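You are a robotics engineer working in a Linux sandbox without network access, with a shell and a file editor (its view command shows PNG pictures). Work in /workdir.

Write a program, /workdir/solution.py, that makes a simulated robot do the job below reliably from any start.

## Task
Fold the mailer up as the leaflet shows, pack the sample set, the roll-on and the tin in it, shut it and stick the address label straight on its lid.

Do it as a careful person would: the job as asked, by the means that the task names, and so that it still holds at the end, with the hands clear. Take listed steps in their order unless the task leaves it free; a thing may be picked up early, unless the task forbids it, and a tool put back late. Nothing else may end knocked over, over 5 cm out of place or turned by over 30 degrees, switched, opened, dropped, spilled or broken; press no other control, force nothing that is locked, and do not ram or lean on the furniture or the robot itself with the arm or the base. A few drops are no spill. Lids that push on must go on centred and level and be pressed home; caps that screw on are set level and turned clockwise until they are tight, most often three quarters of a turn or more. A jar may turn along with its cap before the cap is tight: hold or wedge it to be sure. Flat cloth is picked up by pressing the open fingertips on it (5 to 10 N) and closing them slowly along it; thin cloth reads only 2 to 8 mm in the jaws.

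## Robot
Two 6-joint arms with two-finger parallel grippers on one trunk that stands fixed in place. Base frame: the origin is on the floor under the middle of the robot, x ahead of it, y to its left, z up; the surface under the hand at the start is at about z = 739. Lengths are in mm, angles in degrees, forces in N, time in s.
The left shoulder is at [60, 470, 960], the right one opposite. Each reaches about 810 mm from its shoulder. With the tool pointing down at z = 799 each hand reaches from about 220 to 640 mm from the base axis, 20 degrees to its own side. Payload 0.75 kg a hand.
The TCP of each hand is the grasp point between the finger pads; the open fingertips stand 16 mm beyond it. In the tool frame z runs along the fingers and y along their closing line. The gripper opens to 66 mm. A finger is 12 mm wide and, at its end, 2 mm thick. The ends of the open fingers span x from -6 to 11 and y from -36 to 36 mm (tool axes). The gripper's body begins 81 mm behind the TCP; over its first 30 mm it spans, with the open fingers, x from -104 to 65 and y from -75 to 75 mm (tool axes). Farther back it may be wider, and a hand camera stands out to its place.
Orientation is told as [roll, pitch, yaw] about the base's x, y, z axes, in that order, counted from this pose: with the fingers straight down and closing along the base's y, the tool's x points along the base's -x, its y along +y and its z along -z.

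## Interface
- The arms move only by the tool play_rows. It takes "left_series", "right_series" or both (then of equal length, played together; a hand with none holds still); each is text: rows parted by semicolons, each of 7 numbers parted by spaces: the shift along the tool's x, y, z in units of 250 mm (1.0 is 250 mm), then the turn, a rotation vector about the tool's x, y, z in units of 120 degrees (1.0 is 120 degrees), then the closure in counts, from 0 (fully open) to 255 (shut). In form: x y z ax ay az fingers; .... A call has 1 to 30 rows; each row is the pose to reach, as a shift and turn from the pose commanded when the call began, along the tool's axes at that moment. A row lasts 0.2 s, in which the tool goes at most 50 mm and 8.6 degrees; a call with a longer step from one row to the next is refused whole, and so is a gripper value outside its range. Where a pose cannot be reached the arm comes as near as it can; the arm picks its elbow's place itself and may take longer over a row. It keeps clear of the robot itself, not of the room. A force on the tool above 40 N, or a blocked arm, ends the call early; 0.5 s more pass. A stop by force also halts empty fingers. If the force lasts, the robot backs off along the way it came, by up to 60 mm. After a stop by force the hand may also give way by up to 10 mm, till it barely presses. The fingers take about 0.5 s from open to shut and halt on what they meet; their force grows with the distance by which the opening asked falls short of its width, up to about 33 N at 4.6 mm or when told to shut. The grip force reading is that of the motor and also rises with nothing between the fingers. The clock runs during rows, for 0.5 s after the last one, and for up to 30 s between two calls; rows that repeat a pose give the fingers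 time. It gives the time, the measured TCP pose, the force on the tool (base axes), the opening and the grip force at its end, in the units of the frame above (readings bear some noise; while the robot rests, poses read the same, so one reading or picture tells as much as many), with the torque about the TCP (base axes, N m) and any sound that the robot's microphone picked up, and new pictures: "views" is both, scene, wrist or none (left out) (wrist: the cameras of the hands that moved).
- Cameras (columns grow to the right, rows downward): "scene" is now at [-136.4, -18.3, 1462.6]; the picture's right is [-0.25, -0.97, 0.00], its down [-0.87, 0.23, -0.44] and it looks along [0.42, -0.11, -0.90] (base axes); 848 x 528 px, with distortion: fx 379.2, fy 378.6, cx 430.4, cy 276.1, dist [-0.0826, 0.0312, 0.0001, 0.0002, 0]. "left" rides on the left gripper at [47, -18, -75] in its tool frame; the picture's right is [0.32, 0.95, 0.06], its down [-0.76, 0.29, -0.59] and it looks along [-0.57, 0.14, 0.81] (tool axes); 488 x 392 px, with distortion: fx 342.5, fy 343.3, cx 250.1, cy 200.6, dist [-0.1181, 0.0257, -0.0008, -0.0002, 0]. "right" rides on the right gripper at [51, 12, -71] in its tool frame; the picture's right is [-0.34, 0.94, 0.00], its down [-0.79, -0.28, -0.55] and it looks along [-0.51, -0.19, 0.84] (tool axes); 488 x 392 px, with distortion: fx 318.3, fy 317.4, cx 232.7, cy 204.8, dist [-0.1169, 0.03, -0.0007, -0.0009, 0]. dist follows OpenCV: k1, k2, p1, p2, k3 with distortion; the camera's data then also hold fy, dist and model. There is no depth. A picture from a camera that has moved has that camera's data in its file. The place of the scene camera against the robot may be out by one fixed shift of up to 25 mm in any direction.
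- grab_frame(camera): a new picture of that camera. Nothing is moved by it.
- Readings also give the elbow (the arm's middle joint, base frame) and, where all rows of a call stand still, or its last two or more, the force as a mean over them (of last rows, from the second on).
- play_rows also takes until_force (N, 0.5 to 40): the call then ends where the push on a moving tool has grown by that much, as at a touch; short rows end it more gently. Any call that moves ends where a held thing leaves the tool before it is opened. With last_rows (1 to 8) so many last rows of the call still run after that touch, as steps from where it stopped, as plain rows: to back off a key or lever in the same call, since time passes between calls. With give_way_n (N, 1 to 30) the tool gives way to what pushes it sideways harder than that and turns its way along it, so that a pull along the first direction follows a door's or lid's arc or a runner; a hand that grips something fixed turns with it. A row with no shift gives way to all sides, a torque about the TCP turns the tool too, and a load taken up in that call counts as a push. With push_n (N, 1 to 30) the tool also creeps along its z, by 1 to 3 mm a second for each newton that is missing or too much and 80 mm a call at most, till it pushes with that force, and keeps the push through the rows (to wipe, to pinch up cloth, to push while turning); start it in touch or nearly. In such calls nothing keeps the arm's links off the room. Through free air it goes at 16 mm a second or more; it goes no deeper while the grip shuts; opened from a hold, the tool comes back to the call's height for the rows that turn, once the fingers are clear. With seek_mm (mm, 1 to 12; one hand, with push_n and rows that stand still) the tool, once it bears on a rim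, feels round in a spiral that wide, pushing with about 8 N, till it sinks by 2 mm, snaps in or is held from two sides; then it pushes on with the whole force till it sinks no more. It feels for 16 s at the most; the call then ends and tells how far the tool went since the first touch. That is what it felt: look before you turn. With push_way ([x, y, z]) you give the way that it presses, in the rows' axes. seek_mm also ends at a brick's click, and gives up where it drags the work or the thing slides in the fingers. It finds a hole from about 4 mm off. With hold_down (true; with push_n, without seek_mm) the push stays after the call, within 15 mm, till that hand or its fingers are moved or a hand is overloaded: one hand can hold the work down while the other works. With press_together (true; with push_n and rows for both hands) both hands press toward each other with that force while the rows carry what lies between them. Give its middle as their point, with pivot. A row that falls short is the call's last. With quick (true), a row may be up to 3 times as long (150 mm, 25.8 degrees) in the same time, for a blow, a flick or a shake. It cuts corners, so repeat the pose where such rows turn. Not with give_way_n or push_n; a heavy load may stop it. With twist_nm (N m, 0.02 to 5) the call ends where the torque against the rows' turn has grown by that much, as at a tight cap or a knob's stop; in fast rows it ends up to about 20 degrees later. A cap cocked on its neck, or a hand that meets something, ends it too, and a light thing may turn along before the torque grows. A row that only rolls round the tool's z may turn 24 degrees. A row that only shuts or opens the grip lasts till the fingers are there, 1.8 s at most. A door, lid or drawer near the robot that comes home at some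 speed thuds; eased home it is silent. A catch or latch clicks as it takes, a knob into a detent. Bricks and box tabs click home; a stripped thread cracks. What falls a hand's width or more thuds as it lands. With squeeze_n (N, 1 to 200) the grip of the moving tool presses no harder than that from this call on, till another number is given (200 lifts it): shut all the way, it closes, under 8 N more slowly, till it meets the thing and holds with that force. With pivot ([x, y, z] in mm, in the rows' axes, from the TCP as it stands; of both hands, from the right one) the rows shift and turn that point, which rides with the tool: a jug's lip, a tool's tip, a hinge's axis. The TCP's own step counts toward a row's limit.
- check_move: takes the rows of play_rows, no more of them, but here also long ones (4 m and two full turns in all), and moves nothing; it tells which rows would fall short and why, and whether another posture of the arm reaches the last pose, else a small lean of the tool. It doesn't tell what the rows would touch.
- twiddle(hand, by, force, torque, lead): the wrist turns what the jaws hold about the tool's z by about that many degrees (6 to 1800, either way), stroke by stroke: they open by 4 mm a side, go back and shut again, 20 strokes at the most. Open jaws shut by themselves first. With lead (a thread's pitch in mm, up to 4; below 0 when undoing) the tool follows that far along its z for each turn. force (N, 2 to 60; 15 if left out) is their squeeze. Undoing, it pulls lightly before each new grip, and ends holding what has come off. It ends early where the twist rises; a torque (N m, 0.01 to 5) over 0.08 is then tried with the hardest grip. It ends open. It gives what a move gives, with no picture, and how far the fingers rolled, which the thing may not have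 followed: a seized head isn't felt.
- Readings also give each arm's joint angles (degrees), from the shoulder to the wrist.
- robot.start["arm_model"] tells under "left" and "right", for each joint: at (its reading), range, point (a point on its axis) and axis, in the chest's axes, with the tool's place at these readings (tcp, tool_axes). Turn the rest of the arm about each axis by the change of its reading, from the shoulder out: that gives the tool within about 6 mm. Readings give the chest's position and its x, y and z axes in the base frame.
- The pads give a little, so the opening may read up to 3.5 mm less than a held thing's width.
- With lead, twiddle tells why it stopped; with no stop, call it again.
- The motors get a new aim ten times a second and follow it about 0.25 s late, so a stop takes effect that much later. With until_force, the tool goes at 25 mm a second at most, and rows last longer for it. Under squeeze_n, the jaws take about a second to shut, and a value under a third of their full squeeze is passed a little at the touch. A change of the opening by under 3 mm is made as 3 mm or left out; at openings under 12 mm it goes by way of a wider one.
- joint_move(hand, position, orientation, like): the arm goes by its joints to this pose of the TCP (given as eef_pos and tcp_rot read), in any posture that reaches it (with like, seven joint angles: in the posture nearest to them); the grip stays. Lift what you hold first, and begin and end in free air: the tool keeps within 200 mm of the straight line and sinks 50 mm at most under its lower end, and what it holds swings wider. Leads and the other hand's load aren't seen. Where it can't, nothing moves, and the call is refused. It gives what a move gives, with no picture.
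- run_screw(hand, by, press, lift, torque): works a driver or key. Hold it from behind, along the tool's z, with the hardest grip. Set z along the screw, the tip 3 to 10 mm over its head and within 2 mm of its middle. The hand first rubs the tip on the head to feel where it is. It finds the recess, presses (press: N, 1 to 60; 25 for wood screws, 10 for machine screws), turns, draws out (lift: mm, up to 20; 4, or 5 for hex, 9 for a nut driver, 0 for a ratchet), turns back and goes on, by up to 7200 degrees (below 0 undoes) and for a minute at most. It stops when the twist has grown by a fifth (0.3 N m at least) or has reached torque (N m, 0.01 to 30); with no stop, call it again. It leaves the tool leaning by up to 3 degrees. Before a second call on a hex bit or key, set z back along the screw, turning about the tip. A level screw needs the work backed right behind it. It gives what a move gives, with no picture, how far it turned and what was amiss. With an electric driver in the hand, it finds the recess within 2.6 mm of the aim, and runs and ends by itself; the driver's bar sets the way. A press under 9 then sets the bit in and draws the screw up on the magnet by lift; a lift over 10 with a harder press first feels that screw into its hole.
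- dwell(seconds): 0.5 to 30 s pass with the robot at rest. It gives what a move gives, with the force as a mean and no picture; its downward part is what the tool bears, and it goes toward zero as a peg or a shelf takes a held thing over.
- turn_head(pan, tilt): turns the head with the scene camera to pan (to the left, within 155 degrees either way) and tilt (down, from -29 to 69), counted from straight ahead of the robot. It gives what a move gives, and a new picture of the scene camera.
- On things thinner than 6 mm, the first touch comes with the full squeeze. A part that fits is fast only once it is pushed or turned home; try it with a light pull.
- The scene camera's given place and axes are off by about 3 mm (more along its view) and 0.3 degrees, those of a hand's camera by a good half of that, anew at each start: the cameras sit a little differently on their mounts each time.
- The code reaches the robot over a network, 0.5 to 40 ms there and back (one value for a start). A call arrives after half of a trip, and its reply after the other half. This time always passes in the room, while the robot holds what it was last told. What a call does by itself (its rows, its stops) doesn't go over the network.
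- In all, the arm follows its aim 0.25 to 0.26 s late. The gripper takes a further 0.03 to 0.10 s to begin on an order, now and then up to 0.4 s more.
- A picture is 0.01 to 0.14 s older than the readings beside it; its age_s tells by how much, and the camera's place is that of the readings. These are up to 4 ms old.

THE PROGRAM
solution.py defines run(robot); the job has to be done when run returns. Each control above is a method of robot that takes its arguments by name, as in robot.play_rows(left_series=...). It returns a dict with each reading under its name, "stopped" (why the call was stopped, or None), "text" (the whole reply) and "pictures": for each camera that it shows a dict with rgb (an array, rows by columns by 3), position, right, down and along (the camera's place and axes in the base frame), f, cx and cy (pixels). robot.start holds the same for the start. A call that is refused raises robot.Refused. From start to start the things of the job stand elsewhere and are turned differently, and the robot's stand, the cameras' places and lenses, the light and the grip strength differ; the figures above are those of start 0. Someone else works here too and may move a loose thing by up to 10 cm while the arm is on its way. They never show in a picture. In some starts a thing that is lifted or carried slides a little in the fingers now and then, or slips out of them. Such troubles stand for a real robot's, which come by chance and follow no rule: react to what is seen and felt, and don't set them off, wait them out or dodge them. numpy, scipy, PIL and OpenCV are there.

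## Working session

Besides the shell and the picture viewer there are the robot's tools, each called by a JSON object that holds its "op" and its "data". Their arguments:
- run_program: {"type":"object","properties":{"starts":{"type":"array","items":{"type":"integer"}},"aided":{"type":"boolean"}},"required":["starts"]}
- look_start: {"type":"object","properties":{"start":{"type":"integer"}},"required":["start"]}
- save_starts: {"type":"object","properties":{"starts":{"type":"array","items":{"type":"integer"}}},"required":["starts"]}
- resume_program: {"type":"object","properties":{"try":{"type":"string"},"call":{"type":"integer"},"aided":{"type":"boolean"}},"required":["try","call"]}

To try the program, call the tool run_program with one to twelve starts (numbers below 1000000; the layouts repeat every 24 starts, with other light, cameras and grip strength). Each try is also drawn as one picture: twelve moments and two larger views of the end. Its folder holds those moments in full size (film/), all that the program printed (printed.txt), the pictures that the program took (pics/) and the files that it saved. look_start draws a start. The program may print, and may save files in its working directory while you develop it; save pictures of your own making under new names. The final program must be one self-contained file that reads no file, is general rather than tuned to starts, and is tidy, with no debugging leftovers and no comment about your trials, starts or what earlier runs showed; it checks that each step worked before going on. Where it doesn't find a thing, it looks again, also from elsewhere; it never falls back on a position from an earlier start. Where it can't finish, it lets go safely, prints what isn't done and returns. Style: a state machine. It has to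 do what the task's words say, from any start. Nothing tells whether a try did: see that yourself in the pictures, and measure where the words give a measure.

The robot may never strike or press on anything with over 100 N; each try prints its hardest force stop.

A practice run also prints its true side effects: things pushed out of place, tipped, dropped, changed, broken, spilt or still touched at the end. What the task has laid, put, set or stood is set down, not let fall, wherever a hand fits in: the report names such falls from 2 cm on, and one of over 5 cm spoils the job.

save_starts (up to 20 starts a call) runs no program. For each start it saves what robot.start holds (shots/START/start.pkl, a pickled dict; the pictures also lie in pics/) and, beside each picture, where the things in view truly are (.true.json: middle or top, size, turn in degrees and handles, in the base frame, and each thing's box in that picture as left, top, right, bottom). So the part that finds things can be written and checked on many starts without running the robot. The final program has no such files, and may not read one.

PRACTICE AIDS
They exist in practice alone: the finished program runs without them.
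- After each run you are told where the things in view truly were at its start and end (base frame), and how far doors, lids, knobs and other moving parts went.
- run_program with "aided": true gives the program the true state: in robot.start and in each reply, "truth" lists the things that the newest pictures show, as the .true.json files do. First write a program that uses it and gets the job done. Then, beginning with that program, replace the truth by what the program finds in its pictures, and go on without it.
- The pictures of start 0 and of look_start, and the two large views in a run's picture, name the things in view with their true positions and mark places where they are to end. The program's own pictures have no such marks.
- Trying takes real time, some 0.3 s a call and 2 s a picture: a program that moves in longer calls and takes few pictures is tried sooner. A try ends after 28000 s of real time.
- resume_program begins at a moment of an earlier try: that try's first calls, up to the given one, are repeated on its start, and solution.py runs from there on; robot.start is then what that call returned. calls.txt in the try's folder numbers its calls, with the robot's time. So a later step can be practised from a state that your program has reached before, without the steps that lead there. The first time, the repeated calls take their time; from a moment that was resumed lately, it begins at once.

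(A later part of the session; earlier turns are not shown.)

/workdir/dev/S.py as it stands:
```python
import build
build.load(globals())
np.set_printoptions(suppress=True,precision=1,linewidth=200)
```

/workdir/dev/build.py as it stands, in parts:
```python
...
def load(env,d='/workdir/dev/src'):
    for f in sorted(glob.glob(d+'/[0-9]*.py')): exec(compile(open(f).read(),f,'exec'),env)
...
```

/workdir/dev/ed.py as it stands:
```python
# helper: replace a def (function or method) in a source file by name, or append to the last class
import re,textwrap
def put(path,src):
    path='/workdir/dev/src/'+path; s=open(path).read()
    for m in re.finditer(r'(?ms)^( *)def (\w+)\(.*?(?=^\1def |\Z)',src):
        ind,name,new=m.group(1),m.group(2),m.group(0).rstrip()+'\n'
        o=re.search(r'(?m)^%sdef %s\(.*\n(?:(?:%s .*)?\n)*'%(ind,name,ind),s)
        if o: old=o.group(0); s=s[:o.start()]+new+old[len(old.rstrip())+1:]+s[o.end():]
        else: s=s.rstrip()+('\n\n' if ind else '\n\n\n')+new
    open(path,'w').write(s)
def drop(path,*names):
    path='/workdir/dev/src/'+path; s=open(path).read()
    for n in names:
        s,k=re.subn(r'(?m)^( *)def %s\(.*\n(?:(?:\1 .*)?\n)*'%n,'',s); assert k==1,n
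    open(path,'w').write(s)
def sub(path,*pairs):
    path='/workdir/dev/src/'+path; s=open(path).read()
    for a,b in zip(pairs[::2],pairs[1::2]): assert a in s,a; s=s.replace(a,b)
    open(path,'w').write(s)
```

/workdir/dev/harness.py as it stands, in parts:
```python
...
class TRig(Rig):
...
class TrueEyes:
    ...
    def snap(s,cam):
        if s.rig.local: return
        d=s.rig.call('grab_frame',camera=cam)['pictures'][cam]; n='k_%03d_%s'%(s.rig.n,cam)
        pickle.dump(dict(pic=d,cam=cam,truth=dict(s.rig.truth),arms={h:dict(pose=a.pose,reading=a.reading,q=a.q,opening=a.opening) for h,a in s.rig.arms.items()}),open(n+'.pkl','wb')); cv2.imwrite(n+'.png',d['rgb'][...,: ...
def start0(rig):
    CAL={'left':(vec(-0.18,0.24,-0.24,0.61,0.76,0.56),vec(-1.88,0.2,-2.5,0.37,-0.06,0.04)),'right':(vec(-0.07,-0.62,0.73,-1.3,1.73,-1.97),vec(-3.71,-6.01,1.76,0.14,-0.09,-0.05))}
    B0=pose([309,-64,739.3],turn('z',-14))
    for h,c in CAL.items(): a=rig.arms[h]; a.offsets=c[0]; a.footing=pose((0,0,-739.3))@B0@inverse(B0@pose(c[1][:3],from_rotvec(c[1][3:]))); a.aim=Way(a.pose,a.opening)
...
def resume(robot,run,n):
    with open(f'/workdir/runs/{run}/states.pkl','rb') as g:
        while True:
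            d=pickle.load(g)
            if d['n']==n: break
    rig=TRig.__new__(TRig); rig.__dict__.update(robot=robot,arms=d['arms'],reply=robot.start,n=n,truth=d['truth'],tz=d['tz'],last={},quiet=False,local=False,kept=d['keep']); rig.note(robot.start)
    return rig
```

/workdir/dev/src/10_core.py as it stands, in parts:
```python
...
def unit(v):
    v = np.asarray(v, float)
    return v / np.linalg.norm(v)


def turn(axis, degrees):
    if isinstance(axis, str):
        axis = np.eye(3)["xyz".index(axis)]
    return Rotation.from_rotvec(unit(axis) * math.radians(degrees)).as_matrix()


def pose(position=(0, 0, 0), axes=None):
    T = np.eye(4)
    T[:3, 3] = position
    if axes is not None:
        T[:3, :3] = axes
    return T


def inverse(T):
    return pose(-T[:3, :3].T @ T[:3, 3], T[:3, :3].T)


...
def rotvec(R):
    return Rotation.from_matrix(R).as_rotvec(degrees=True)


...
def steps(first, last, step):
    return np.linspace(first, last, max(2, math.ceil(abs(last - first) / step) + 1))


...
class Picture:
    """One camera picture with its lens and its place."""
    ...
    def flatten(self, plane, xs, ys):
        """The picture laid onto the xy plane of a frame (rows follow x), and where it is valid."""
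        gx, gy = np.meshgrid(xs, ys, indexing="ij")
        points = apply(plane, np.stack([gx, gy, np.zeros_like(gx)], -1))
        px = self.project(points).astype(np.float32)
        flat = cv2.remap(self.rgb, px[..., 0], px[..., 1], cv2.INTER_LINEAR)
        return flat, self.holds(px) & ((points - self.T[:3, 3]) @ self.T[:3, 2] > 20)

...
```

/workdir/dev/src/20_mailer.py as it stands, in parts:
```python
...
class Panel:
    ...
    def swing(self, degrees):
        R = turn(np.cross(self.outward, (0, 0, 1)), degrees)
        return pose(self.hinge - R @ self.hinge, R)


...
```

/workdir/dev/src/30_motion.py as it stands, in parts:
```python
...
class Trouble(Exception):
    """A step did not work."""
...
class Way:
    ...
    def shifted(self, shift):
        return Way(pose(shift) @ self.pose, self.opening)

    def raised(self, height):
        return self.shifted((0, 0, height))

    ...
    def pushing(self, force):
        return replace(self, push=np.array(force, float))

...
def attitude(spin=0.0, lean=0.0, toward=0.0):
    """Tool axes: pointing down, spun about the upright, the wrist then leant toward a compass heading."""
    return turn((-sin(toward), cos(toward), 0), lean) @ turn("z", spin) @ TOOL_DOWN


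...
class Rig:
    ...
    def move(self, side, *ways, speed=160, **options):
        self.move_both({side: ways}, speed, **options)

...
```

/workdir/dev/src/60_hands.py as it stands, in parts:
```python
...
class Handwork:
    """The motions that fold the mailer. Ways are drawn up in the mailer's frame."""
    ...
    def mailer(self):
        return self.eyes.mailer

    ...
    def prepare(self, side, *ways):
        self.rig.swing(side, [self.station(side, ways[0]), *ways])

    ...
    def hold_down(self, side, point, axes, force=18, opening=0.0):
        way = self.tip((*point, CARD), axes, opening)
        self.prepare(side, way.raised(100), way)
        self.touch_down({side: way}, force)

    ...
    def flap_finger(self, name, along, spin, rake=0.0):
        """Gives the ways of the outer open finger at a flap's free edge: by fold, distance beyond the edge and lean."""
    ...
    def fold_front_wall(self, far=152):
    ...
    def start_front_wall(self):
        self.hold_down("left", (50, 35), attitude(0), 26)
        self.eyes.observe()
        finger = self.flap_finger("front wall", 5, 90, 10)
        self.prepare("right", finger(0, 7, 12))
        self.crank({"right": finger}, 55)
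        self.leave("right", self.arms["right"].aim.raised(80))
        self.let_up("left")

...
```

View /workdir/runs/021_start0/film.png

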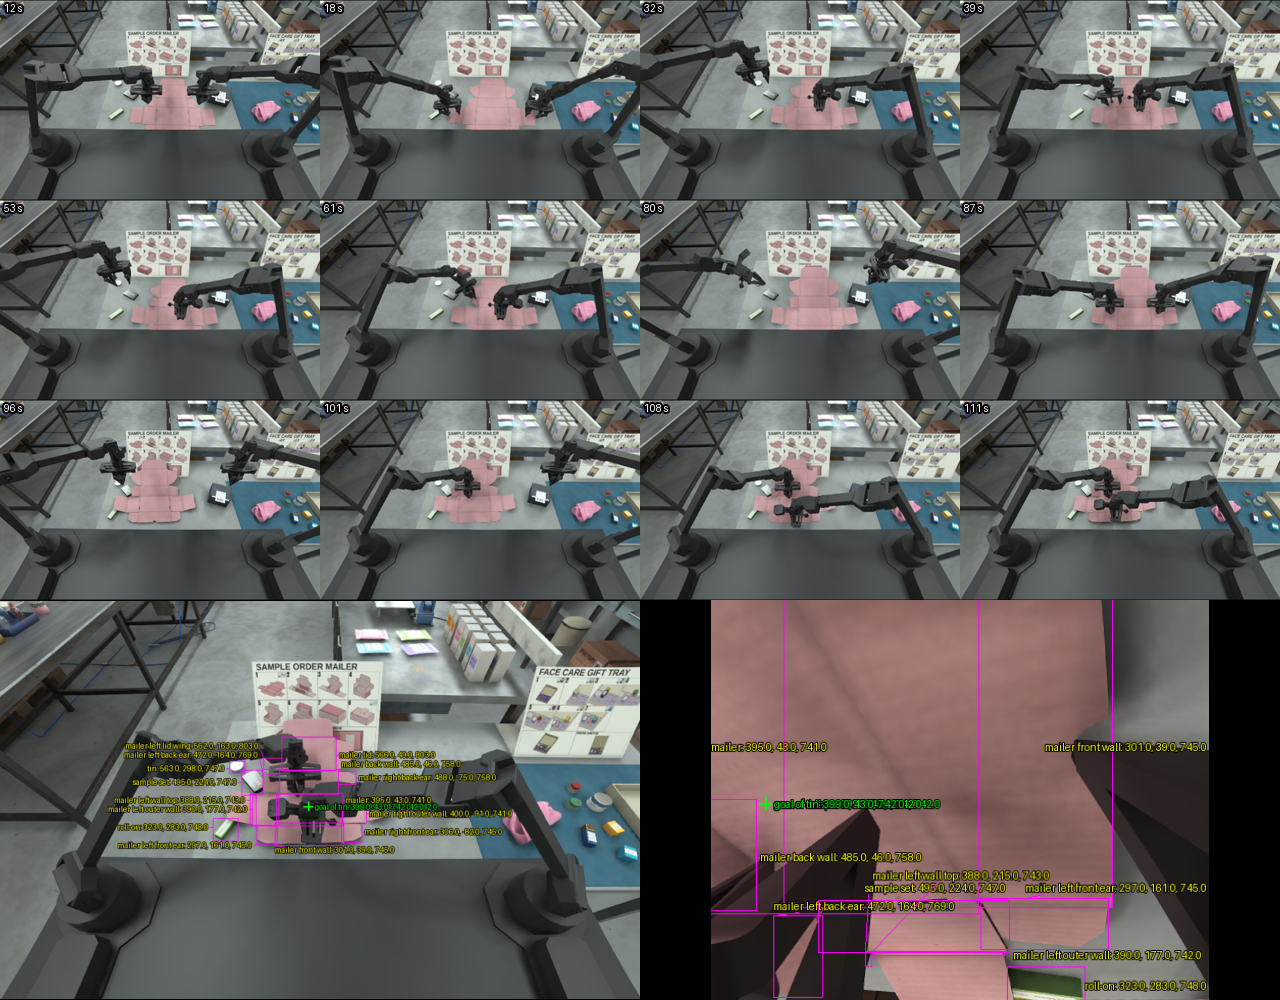

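```bash
cd /workdir/dev; cat > t1.py <<'E'
from harness import *
d=pickle.load(open('../runs/021_start0/k_053_scene.pkl','rb')); P=Picture(d['pic']); P.T[:3,3]+=(7,-8,-14)
T=pose((394,43,742),turn('z',2)); xs=np.arange(70,-150,-.4); ys=np.arange(270,-270,-.4)
im,_=P.flatten(T,xs,ys); im=im[...,::-1].copy()
for n,p in PANELS.items():
    for q in p.outline: cv2.circle(im,(int((270-q[1])/.4),int((70-q[0])/.4)),2,(0,255,0),-1)
cv2.imwrite('../pics/m.png',im)
E
python3 t1.py; cat > exp.py <<'E'
import re
rig=TRig(robot); start0(rig); rig.quiet=True
def probe(L,R,d):
    rig.swing('right',[Way(pose(L[:3,3]+d+(0,-100,0),R))]); a=rig.arms['right']; goal=pose(rig.arms['left'].command[:3,3]+d*(1,0,1),R)
    st=inverse(a.command)@goal; r=robot.check_move(right_series=' '.join('%.5f'%x for x in np.r_[st[:3,3]/250,rotvec(st[:3,:3])/120])+' 0')
    return r['text'][:160]
for ls in (0,90):
    L=pose((330,30,260),attitude(ls)); rig.swing('right',[Way(pose((330,-300,260),attitude(0)))]); rig.swing('left',[Way(L)])
    for rs,dx,dz,lean in ((0,0,0,0),(-90,0,0,0),(90,0,0,0),(-90,80,0,0),(-90,0,100,0),(-90,0,-100,0),(-90,0,0,40),(-90,0,0,80)):
        try: print(ls,rs,dx,dz,lean,probe(L,attitude(rs,lean,-90),vec(dx,-200,dz)))
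        except Exception as e: print(e)
E
```

```text
(no output)
```

View /workdir/pics/m.png

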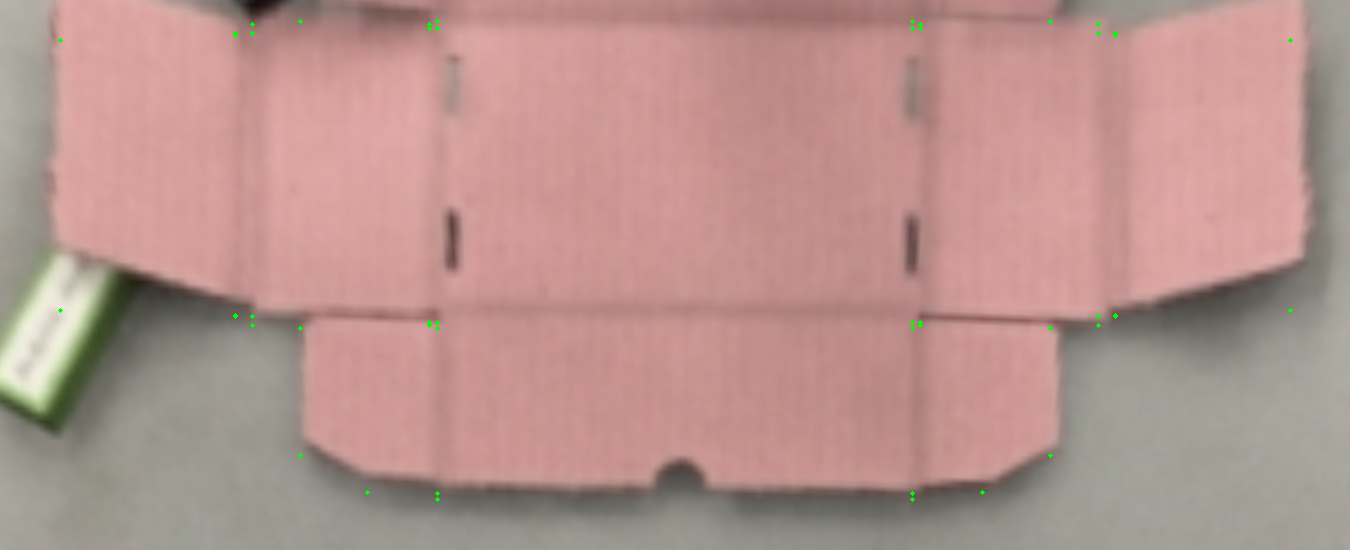

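{"op": "run_program", "data": {"starts": [0], "aided": true}}

```text
start 0: the program ran to its end; ended at 38 s after 36 calls; force stops 0; side effects: none; picture: runs/022_start0/film.png
truly, at the start (base frame, mm): mailer middle [309.0, -64.0, 741.0], turned -104.0 degrees; sample set middle [464.0, 198.0, 747.0], turned 57.0 degrees; mailer inside top [313.0, -65.0, 742.0], turned -104.0 degrees; roll-on middle [317.0, 266.0, 748.0], turned -45.0 degrees; tin middle [563.0, 298.0, 747.0], turned 45.0 degrees; address label middle [395.0, -345.0, 815.0], turned -109.0 degrees; mailer left inner wall middle [359.0, 141.0, 741.0], turned to 0.0 degrees (shut 90.0, open 0.0); mailer left wall top middle [350.0, 104.0, 741.0], turned to 0.0 degrees (shut 90.0, open 0.0); mailer back wall middle [401.0, -86.0, 741.0], turned to -0.0 degrees (shut 90.0, open 0.0); mailer right back ear middle [370.0, -204.0, 741.0], turned to 0.0 degrees (shut 90.0, open 0.0); mailer right outer wall middle [277.0, -194.0, 741.0], turned to -0.0 degrees (shut 90.0, open 0.0); mailer left outer wall middle [341.0, 66.0, 741.0], turned to -0.0 degrees (shut 90.0, open 0.0); mailer right wall top middle [268.0, -232.0, 741.0], turned to 0.0 degrees (shut 90.0, open 0.0); mailer front wall middle [217.0, -41.0, 741.0], turned to 0.0 degrees (shut 90.0, open 0.0); mailer lid middle [491.0, -108.0, 741.0], turned to -0.0 degrees (shut 90.0, open 0.0); mailer left back ear middle [428.0, 32.0, 741.0], turned to 0.0 degrees (shut 90.0, open 0.0)
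truly, at the end (base frame, mm): mailer middle [309.0, -64.0, 741.0], turned -104.0 degrees; sample set middle [464.0, 198.0, 747.0], turned 57.0 degrees; mailer inside top [313.0, -65.0, 742.0], turned -104.0 degrees; roll-on middle [317.0, 266.0, 748.0], turned -45.0 degrees; tin middle [563.0, 298.0, 747.0], turned 45.0 degrees; address label middle [395.0, -345.0, 815.0], turned -109.0 degrees; label feeder middle [436.0, -359.0, 777.0], turned -109.0 degrees; mailer left outer wall middle [341.0, 66.0, 741.0], turned to -0.0 degrees (shut 90.0, open 0.0); mailer right inner wall middle [258.0, -269.0, 741.0], turned to 0.0 degrees (shut 90.0, open 0.0); mailer right wall top middle [268.0, -232.0, 741.0], turned to 0.0 degrees (shut 90.0, open 0.0); mailer right back ear middle [370.0, -204.0, 741.0], turned to 0.0 degrees (shut 90.0, open 0.0); mailer left wall top middle [350.0, 104.0, 741.0], turned to 0.0 degrees (shut 90.0, open 0.0); mailer right outer wall middle [277.0, -194.0, 741.0], turned to -0.0 degrees (shut 90.0, open 0.0); mailer left front ear middle [247.0, 76.0, 741.0], turned to -0.0 degrees (shut 90.0, open 0.0); mailer left back ear middle [428.0, 32.0, 741.0], turned to 0.0 degrees (shut 90.0, open 0.0); mailer left inner wall middle [359.0, 141.0, 741.0], turned to 0.0 degrees (shut 90.0, open 0.0)
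truly, parts that move: mailer left inner wall turns from 90 (shut) to 0 (open) degrees: 0 at the start, 0 to 0 on the way, 0 at the end; mailer left wall top turns from 90 (shut) to 0 (open) degrees: 0 at the start, 0 to 0 on the way, 0 at the end; mailer back wall turns from 90 (shut) to 0 (open) degrees: -0 at the start, -0 to -0 on the way, -0 at the end; mailer right back ear turns from 90 (shut) to 0 (open) degrees: 0 at the start, 0 to 0 on the way, 0 at the end; mailer right outer wall turns from 90 (shut) to 0 (open) degrees: -0 at the start, -0 to -0 on the way, -0 at the end; mailer left outer wall turns from 90 (shut) to 0 (open) degrees: -0 at the start, -0 to -0 on the way, -0 at the end; mailer right wall top turns from 90 (shut) to 0 (open) degrees: 0 at the start, 0 to 0 on the way, 0 at the end; mailer front wall turns from 90 (shut) to 0 (open) degrees: 0 at the start, 0 to 0 on the way, 0 at the end
```

```bash
cd /workdir; cat $(dev/last)/out.txt | cut -c1-220
```

```text
0 0 0 0 0 right hand would fall short: row 1 (row 1: the arm would meet the other arm; short by 79.0 mm and 1.0 degrees; no clear posture reaches the last pose from here)
0 -90 0 0 0 right hand would fall short: row 1 (row 1: the arm would meet the other arm; short by 79.0 mm and 1.0 degrees; no clear posture reaches the last pose from here)
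0 90 0 0 0 right hand would fall short: row 1 (row 1: the arm would meet the other arm; short by 119.0 mm and 1.0 degrees; no clear posture reaches the last pose from here
0 -90 80 0 0 right hand would fall short: row 1 (row 1: the arm is stretched; short by 70.0 mm and 1.0 degrees; no clear posture reaches the last pose from here)
0 -90 0 100 0 right hand would fall short: row 1 (row 1: the arm is stretched; short by 87.0 mm and 2.0 degrees; no clear posture reaches the last pose from here)
0 -90 0 -100 0 right hand would fall short: row 1 (row 1: the arm would meet the other arm; short by 106.0 mm and 1.0 degrees; no clear posture reaches the last pose from here
0 -90 0 0 40 every row is in reach
0 -90 0 0 80 every row is in reach
90 0 0 0 0 right hand would fall short: row 1 (row 1: the arm would meet the other arm; short by 79.0 mm and 1.0 degrees; no clear posture reaches the last pose from here)
90 -90 0 0 0 right hand would fall short: row 1 (row 1: the arm would meet the other arm; short by 79.0 mm and 1.0 degrees; no clear posture reaches the last pose from here)
90 90 0 0 0 right hand would fall short: row 1 (row 1: the arm would meet the other arm; short by 119.0 mm and 1.0 degrees; no clear posture reaches the last pose from here
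90 -90 80 0 0 right hand would fall short: row 1 (row 1: the arm is stretched; short by 70.0 mm and 1.0 degrees; no clear posture reaches the last pose from here; it does wit
90 -90 0 100 0 right hand would fall short: row 1 (row 1: the arm is stretched; short by 87.0 mm and 2.0 degrees; no clear posture reaches the last pose from here)
90 -90 0 -100 0 right hand would fall short: row 1 (row 1: the arm would meet the other arm; short by 74.0 mm and 1.0 degrees; no clear posture reaches the last pose from here;
90 -90 0 0 40 every row is in reach
90 -90 0 0 80 every row is in reach
```

```bash
cd /workdir/dev; python3 - <<'E'
from ed import *
sub('60_hands.py','self.hold_down("left", (50, 35), attitude(0), 26)','self.hold_down("left", (50, 40), attitude(0), 26)','self.flap_finger("front wall", 5, 90, 10)','self.flap_finger("front wall", 27, -82, -6)')
E
cat > exp.py <<'E'
rig=resume(robot,'020_start0',52); H=Handwork(rig,TrueEyes(rig)); O=H.eyes.observe
H.start_front_wall(); O()
if H.mailer.folds['front wall']<6: raise Trouble('fw')
rig.split=5; H.fold_front_wall(); O()
E
```

```text
(no output)
```

{"op": "resume_program", "data": {"try": "020_start0", "call": 52, "aided": true}}

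```text
start 0: the program ran to its end; ended at 121 s after 14 calls; force stops 0; side effects: none; picture: runs/023_start0/film.png
truly, at the start (base frame, mm): mailer middle [309.0, -64.0, 741.0], turned -104.0 degrees; sample set middle [464.0, 198.0, 747.0], turned 57.0 degrees; mailer inside top [313.0, -65.0, 742.0], turned -104.0 degrees; roll-on middle [317.0, 266.0, 748.0], turned -45.0 degrees; tin middle [563.0, 298.0, 747.0], turned 45.0 degrees; address label middle [395.0, -345.0, 815.0], turned -109.0 degrees; mailer left inner wall middle [359.0, 141.0, 741.0], turned to 0.0 degrees (shut 90.0, open 0.0); mailer left wall top middle [350.0, 104.0, 741.0], turned to 0.0 degrees (shut 90.0, open 0.0); mailer back wall middle [401.0, -86.0, 741.0], turned to -0.0 degrees (shut 90.0, open 0.0); mailer right back ear middle [370.0, -204.0, 741.0], turned to 0.0 degrees (shut 90.0, open 0.0); mailer right outer wall middle [277.0, -194.0, 741.0], turned to -0.0 degrees (shut 90.0, open 0.0); mailer left outer wall middle [341.0, 66.0, 741.0], turned to -0.0 degrees (shut 90.0, open 0.0); mailer right wall top middle [268.0, -232.0, 741.0], turned to 0.0 degrees (shut 90.0, open 0.0); mailer front wall middle [217.0, -41.0, 741.0], turned to 0.0 degrees (shut 90.0, open 0.0); mailer lid middle [491.0, -108.0, 741.0], turned to -0.0 degrees (shut 90.0, open 0.0); mailer left back ear middle [428.0, 32.0, 741.0], turned to 0.0 degrees (shut 90.0, open 0.0)
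truly, at the end (base frame, mm): mailer middle [395.0, 43.0, 741.0], turned -88.0 degrees; sample set middle [496.0, 225.0, 747.0], turned 39.0 degrees; mailer inside top [399.0, 44.0, 742.0], turned -88.0 degrees; roll-on middle [323.0, 283.0, 748.0], turned -26.0 degrees; tin middle [563.0, 298.0, 747.0], turned 45.0 degrees; address label middle [395.0, -345.0, 815.0], turned -109.0 degrees; mailer left inner wall middle [388.0, 252.0, 757.0], turned to 14.1 degrees (shut 90.0, open 0.0); mailer right inner wall middle [401.0, -165.0, 753.0], turned to 18.1 degrees (shut 90.0, open 0.0); mailer left wall top middle [389.0, 216.0, 743.0], turned to 7.6 degrees (shut 90.0, open 0.0); mailer right wall top middle [400.0, -129.0, 741.0], turned to 2.2 degrees (shut 90.0, open 0.0); label feeder middle [436.0, -359.0, 777.0], turned -109.0 degrees; mailer left outer wall middle [391.0, 177.0, 742.0], turned to 1.1 degrees (shut 90.0, open 0.0); mailer right outer wall middle [399.0, -91.0, 741.0], turned to 0.0 degrees (shut 90.0, open 0.0); mailer left back ear middle [473.0, 164.0, 769.0], turned to 29.8 degrees (shut 90.0, open 0.0); mailer right front ear middle [305.0, -81.0, 742.0], turned to 0.0 degrees (shut 90.0, open 0.0); mailer left front ear middle [298.0, 162.0, 741.0], turned to 0.0 degrees (shut 90.0, open 0.0)
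truly, parts that move: mailer left inner wall turns from 90 (shut) to 0 (open) degrees: 0 at the start, 0 to 14.2 on the way, 14.1 at the end; mailer left wall top turns from 90 (shut) to 0 (open) degrees: 0 at the start, 0 to 7.6 on the way, 7.6 at the end; mailer back wall turns from 90 (shut) to 0 (open) degrees: -0 at the start, -0 to 29.6 on the way, 29.6 at the end; mailer right back ear turns from 90 (shut) to 0 (open) degrees: 0 at the start, 0 to 0 on the way, 0 at the end; mailer right outer wall turns from 90 (shut) to 0 (open) degrees: -0 at the start, -0 to -0 on the way, 0 at the end; mailer left outer wall turns from 90 (shut) to 0 (open) degrees: -0 at the start, -0 to 1.3 on the way, 1.1 at the end; mailer right wall top turns from 90 (shut) to 0 (open) degrees: 0 at the start, 0 to 2.2 on the way, 2.2 at the end; mailer front wall turns from 90 (shut) to 0 (open) degrees: 0 at the start, 0 to 0.2 on the way, 0.2 at the end
```

```bash
cd /workdir; cat $(dev/last)/out.txt | grep -v prepare: | cut -c1-220 | head -40
```

```text
55 101s touch_down:65 (394 43 0 y2.0 t0) bw:30 lid:-1 low:1 [L lag 0,0,-2 F 5,-4,10 o0]
56 102s touch_down:67  [L lag 0,0,0 F 4,-3,30 o0]
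59 108s each:90  [R lag -3,-1,-1 F 0,0,12 o66]
60 110s each:90  [R lag -2,1,0 F -8,-8,2 o66]
61 112s each:90 (395 43 0 y2.0 t0) [R lag 16,-13,-12 F -6,-9,2 o66]
63 114s each:90  [R lag -1,-1,-1 F 1,3,2 o66]
64 117s leave:56  [R lag -1,0,0 F 4,5,0 o66]
65 121s leave:56  [L lag 1,-1,0 F 4,-4,0 o0]Traceback (most recent call last):
  File "solution.py", line 8, in run
    try: exec(compile('from harness import *\n'+src,'exp','exec'),env)
         ~~~~^^^^^^^^^^^^^^^^^^^^^^^^^^^^^^^^^^^^^^^^^^^^^^^^^^^^^^^^^
  File "exp", line 4, in <module>
S.Trouble: fw
```

```bash
cd /workdir/dev; cat > exp.py <<'E'
rig=resume(robot,'023_start0',57); H=Handwork(rig,TrueEyes(rig)); O=H.eyes.observe; rig.quiet=True
side='right'; arm=rig.arms[side]
def test(along,spin,rake,lean,F,down,far=13):
    finger=H.flap_finger('front wall',along,spin,rake)
    def inward(fold): return unit(finger(fold, 0, 15).pose[:3, 3] - finger(fold, 1, 15).pose[:3, 3])
    o = finger(0, 7, lean)
    rig.move(side, o.raised(25), o.raised(10), o.raised(3), o.raised(1).pushing((0, 0, -4))); table = 1 + arm.lag[2]; f0=arm.force
    a=finger(0,-4,lean).raised(table); D=vec(0,0,-down)
    rig.move(side, o.raised(table).pushing(D), a.pushing(D), a.pushing(D), a.pushing(D+(3+down)*inward(0)), speed=15); f1=arm.force
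    shift=arm.pose[:3,3]-finger(0,0,lean).pose[:3,3]
    rig.move(side,finger(0,0,lean).shifted(shift).pushing(D+F*inward(0))); s2=arm.pose[:3,3]-finger(0,0,lean).pose[:3,3]; f2=arm.force
    rig.move(side,*[finger(f,0,lean).shifted(shift).pushing(F*inward(f)) for f in steps(0,far,7)],speed=100); H.eyes.snap(side)
    print(rig.n,(along,spin,rake,lean,F,down),'table %.1f'%table,iv(f0),'edge',shift.round(1),iv(f1),'load',s2.round(1),iv(f2),'fold',rig.truth['mailer front wall']['now'],'lag',iv(arm.lag))
    rig.move(side,finger(far,12,lean))
H.prepare(side,H.flap_finger('front wall',-27,-90,0)(0,7,12))
for a in [(27,-82,-6,12,10,0),(-27,-90,0,12,10,0),(-27,-90,0,4,10,0),(-27,-90,0,12,6,0),(-27,-90,0,12,10,3),(-27,-90,0,4,10,3),(27,-90,-6,12,10,3),(27,-90,-6,12,10,0),(27,-82,-6,12,10,3),(-27,-90,0,8,14,3)]:
    try: test(*a)
    except Trouble as e: print(e)
E
```

```text
(no output)
```

{"op": "resume_program", "data": {"try": "023_start0", "call": 57, "aided": true}}

```text
start 0: the program ran to its end; ended at 169 s after 62 calls; force stops 0; side effects: wj mailer is still touched; picture: runs/024_start0/film.png
truly, at the start (base frame, mm): mailer middle [309.0, -64.0, 741.0], turned -104.0 degrees; sample set middle [464.0, 198.0, 747.0], turned 57.0 degrees; mailer inside top [313.0, -65.0, 742.0], turned -104.0 degrees; roll-on middle [317.0, 266.0, 748.0], turned -45.0 degrees; tin middle [563.0, 298.0, 747.0], turned 45.0 degrees; address label middle [395.0, -345.0, 815.0], turned -109.0 degrees; mailer left inner wall middle [359.0, 141.0, 741.0], turned to 0.0 degrees (shut 90.0, open 0.0); mailer left wall top middle [350.0, 104.0, 741.0], turned to 0.0 degrees (shut 90.0, open 0.0); mailer back wall middle [401.0, -86.0, 741.0], turned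 to -0.0 degrees (shut 90.0, open 0.0); mailer right back ear middle [370.0, -204.0, 741.0], turned to 0.0 degrees (shut 90.0, open 0.0); mailer right outer wall middle [277.0, -194.0, 741.0], turned to -0.0 degrees (shut 90.0, open 0.0); mailer left outer wall middle [341.0, 66.0, 741.0], turned to -0.0 degrees (shut 90.0, open 0.0); mailer right wall top middle [268.0, -232.0, 741.0], turned to 0.0 degrees (shut 90.0, open 0.0); mailer front wall middle [217.0, -41.0, 741.0], turned to 0.0 degrees (shut 90.0, open 0.0); mailer lid middle [491.0, -108.0, 741.0], turned to -0.0 degrees (shut 90.0, open 0.0); mailer left back ear middle [428.0, 32.0, 741.0], turned to 0.0 degrees (shut 90.0, open 0.0)
truly, at the end (base frame, mm): mailer middle [415.0, 44.0, 741.0], turned -80.0 degrees; sample set middle [497.0, 225.0, 747.0], turned 39.0 degrees; roll-on middle [323.0, 284.0, 748.0], turned -26.0 degrees; tin middle [563.0, 298.0, 747.0], turned 45.0 degrees; mailer front wall middle [322.0, 28.0, 741.0], turned to -0.0 degrees (shut 90.0, open 0.0); mailer back wall middle [503.0, 60.0, 759.0], turned to 30.2 degrees (shut 90.0, open 0.0); mailer left back ear middle [475.0, 175.0, 769.0], turned to 29.8 degrees (shut 90.0, open 0.0); mailer left outer wall middle [391.0, 176.0, 741.0], turned to 0.5 degrees (shut 90.0, open 0.0); mailer right front ear middle [345.0, -92.0, 741.0], turned to 0.0 degrees (shut 90.0, open 0.0); mailer left wall top middle [384.0, 214.0, 742.0], turned to 7.2 degrees (shut 90.0, open 0.0); mailer lid middle [583.0, 75.0, 805.0], turned to -0.7 degrees (shut 90.0, open 0.0); mailer left front ear middle [302.0, 147.0, 741.0], turned to 0.0 degrees (shut 90.0, open 0.0); mailer left lid wing middle [563.0, 186.0, 805.0], turned to 0.0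 degrees (shut 90.0, open 0.0); mailer right back ear middle [524.0, -59.0, 758.0], turned to 0.0 degrees (shut 90.0, open 0.0); mailer left inner wall middle [378.0, 250.0, 755.0], turned to 13.8 degrees (shut 90.0, open 0.0); mailer right lid wing middle [603.0, -37.0, 805.0], turned to 0.0 degrees (shut 90.0, open 0.0)
truly, parts that move: mailer left inner wall turns from 90 (shut) to 0 (open) degrees: 0 at the start, 0 to 14.2 on the way, 13.8 at the end; mailer left wall top turns from 90 (shut) to 0 (open) degrees: 0 at the start, 0 to 7.6 on the way, 7.2 at the end; mailer back wall turns from 90 (shut) to 0 (open) degrees: -0 at the start, -0 to 30.2 on the way, 30.2 at the end; mailer right back ear turns from 90 (shut) to 0 (open) degrees: 0 at the start, 0 to 0 on the way, 0 at the end; mailer right outer wall turns from 90 (shut) to 0 (open) degrees: -0 at the start, -0 to 0.1 on the way, 0.1 at the end; mailer left outer wall turns from 90 (shut) to 0 (open) degrees: -0 at the start, -0 to 1.2 on the way, 0.5 at the end; mailer right wall top turns from 90 (shut) to 0 (open) degrees: 0 at the start, 0 to 2.2 on the way, 2.2 at the end; mailer front wall turns from 90 (shut) to 0 (open) degrees: 0 at the start, 0 to 12.4 on the way, -0 at the end
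```

```bash
cd /workdir; cat $(dev/last)/out.txt | grep -v prepare: | cut -c1-220 | head -40
```

```text
64 (27, -82, -6, 12, 10, 0) table -0.6 -2,-4,10 edge [2.2 1.2 0.1] -6,-4,2 load [2.6 0.8 0.4] -12,-3,-2 fold 11.0 lag 0,-1,-2
70 (-27, -90, 0, 12, 10, 0) table -0.3 1,2,11 edge [ 2.1 -0.2 -0.3] -6,-5,1 load [ 3.  -0.9  0.1] -11,-5,-3 fold 8.9 lag 3,-3,-5
76 (-27, -90, 0, 4, 10, 0) table -0.7 -1,-2,11 edge [4.7 1.4 0.2] -7,-9,2 load [5.5 1.4 0. ] -17,-13,4 fold 9.3 lag 0,0,-5
82 (-27, -90, 0, 12, 6, 0) table -0.2 -2,-5,8 edge [5.  1.5 0.6] -4,-1,2 load [5.3 1.4 0.6] -10,-8,2 fold 0.0 lag 23,-8,4
88 (-27, -90, 0, 12, 10, 3) table -0.2 -2,-2,9 edge [ 6.4  0.  -0.1] -7,-4,1 load [ 6.6 -0.2 -0.1] -14,-7,4 fold 9.8 lag 1,-2,-4
94 (-27, -90, 0, 4, 10, 3) table -0.8 -1,-1,11 edge [ 8.9 -2.2 -0.2] -7,-5,0 load [ 9.6 -2.1  0.3] -14,-6,-1 fold 10.4 lag 0,0,-3
100 (27, -90, -6, 12, 10, 3) table -0.2 1,1,11 edge [8.5 0.1 0.5] -7,-2,1 load [ 8.7 -0.1  0.1] -14,-10,5 fold 1.1 lag 37,-15,1
106 (27, -90, -6, 12, 10, 0) table -0.1 -2,-2,12 edge [8.  2.6 3.5] -4,-5,1 load [ 51.4 -13.9   7.1] -4,-8,1 fold 0.8 lag 38,-19,-7
112 (27, -82, -6, 12, 10, 3) table -0.3 -2,-3,11 edge [ 9.6 -2.3  0.7] -11,-12,1 load [10.  -2.1  0.9] -9,5,-3 fold 12.4 lag 0,0,-2
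118 (-27, -90, 0, 8, 14, 3) table -0.4 -3,-2,11 edge [12.4 -3.6  0.8] -7,-6,2 load [23.3 -7.5  3.1] -14,-6,-3 fold 10.0 lag 14,-6,-2
```

```bash
cd /workdir && ls -la dev dev/src
```

```text
dev:
total 23080
drwxr-xr-x 4 agent agent     4096 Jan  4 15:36 .
drwxr-xr-x 7 agent agent     4096 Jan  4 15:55 ..
-rw-r--r-- 1 agent agent       96 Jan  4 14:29 S.py
drwxr-xr-x 2 agent agent     4096 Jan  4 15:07 __pycache__
-rw-r--r-- 1 agent agent     4872 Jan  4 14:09 blank.py
-rw-r--r-- 1 agent agent      337 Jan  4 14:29 build.py
-rw-r--r-- 1 agent agent 23431437 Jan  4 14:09 cal0.pkl
-rw-r--r-- 1 agent agent     1987 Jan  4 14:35 clr.py
-rw-r--r-- 1 agent agent     5804 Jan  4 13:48 core.py
-rw-r--r-- 1 agent agent      893 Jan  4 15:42 d1.py
-rw-r--r-- 1 agent agent      565 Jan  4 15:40 d2.py
-rw-r--r-- 1 agent agent      652 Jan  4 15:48 d3.py
-rw-r--r-- 1 agent agent     2980 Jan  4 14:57 des.py
-rw-r--r-- 1 agent agent      982 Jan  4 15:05 ed.py
-rw-r--r-- 1 agent agent     1548 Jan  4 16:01 exp.py
-rw-r--r-- 1 agent agent     5294 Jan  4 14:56 harness.py
-rw-r--r-- 1 agent agent      501 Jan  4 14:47 l0.py
-rw-r--r-- 1 agent agent      787 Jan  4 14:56 l1.py
-rw-r--r-- 1 agent agent     8396 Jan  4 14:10 lab.py
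-rwxr-xr-x 1 agent agent       58 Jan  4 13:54 last
-rw-r--r-- 1 agent agent      464 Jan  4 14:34 loader.py
-rw-r--r-- 1 agent agent      861 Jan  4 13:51 mont.py
-rw-r--r-- 1 agent agent      290 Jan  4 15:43 o1
-rw-r--r-- 1 agent agent      298 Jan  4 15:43 o2
-rw-r--r-- 1 agent agent    13834 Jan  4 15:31 old_hands3.py
-rw-r--r-- 1 agent agent      346 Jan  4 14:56 q1.py
-rw-r--r-- 1 agent agent      593 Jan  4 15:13 q2.py
-rw-r--r-- 1 agent agent      662 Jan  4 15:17 q3.py
-rw-r--r-- 1 agent agent    12668 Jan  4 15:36 sim.py
drwxr-xr-x 2 agent agent     4096 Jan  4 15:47 src
-rw-r--r-- 1 agent agent      417 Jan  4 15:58 t1.py
-rw-r--r-- 1 agent agent      892 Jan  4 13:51 t2.py
-rw-r--r-- 1 agent agent      981 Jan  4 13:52 t3.py
-rw-r--r-- 1 agent agent     1291 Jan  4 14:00 t4.py
-rw-r--r-- 1 agent agent     1767 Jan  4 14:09 t5.py
-rw-r--r-- 1 agent agent     2154 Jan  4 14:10 t6.py
-rw-r--r-- 1 agent agent      978 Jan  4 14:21 t7.py
-rw-r--r-- 1 agent agent     1060 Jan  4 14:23 t8.py
-rw-r--r-- 1 agent agent     1346 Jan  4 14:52 top.py

dev/src:
total 48
drwxr-xr-x 2 agent agent  4096 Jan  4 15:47 .
drwxr-xr-x 4 agent agent  4096 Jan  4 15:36 ..
-rw-r--r-- 1 agent agent  6277 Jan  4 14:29 10_core.py
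-rw-r--r-- 1 agent agent  3418 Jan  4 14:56 20_mailer.py
-rw-r--r-- 1 agent agent  9340 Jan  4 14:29 30_motion.py
-rw-r--r-- 1 agent agent 14065 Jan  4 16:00 60_hands.py
```

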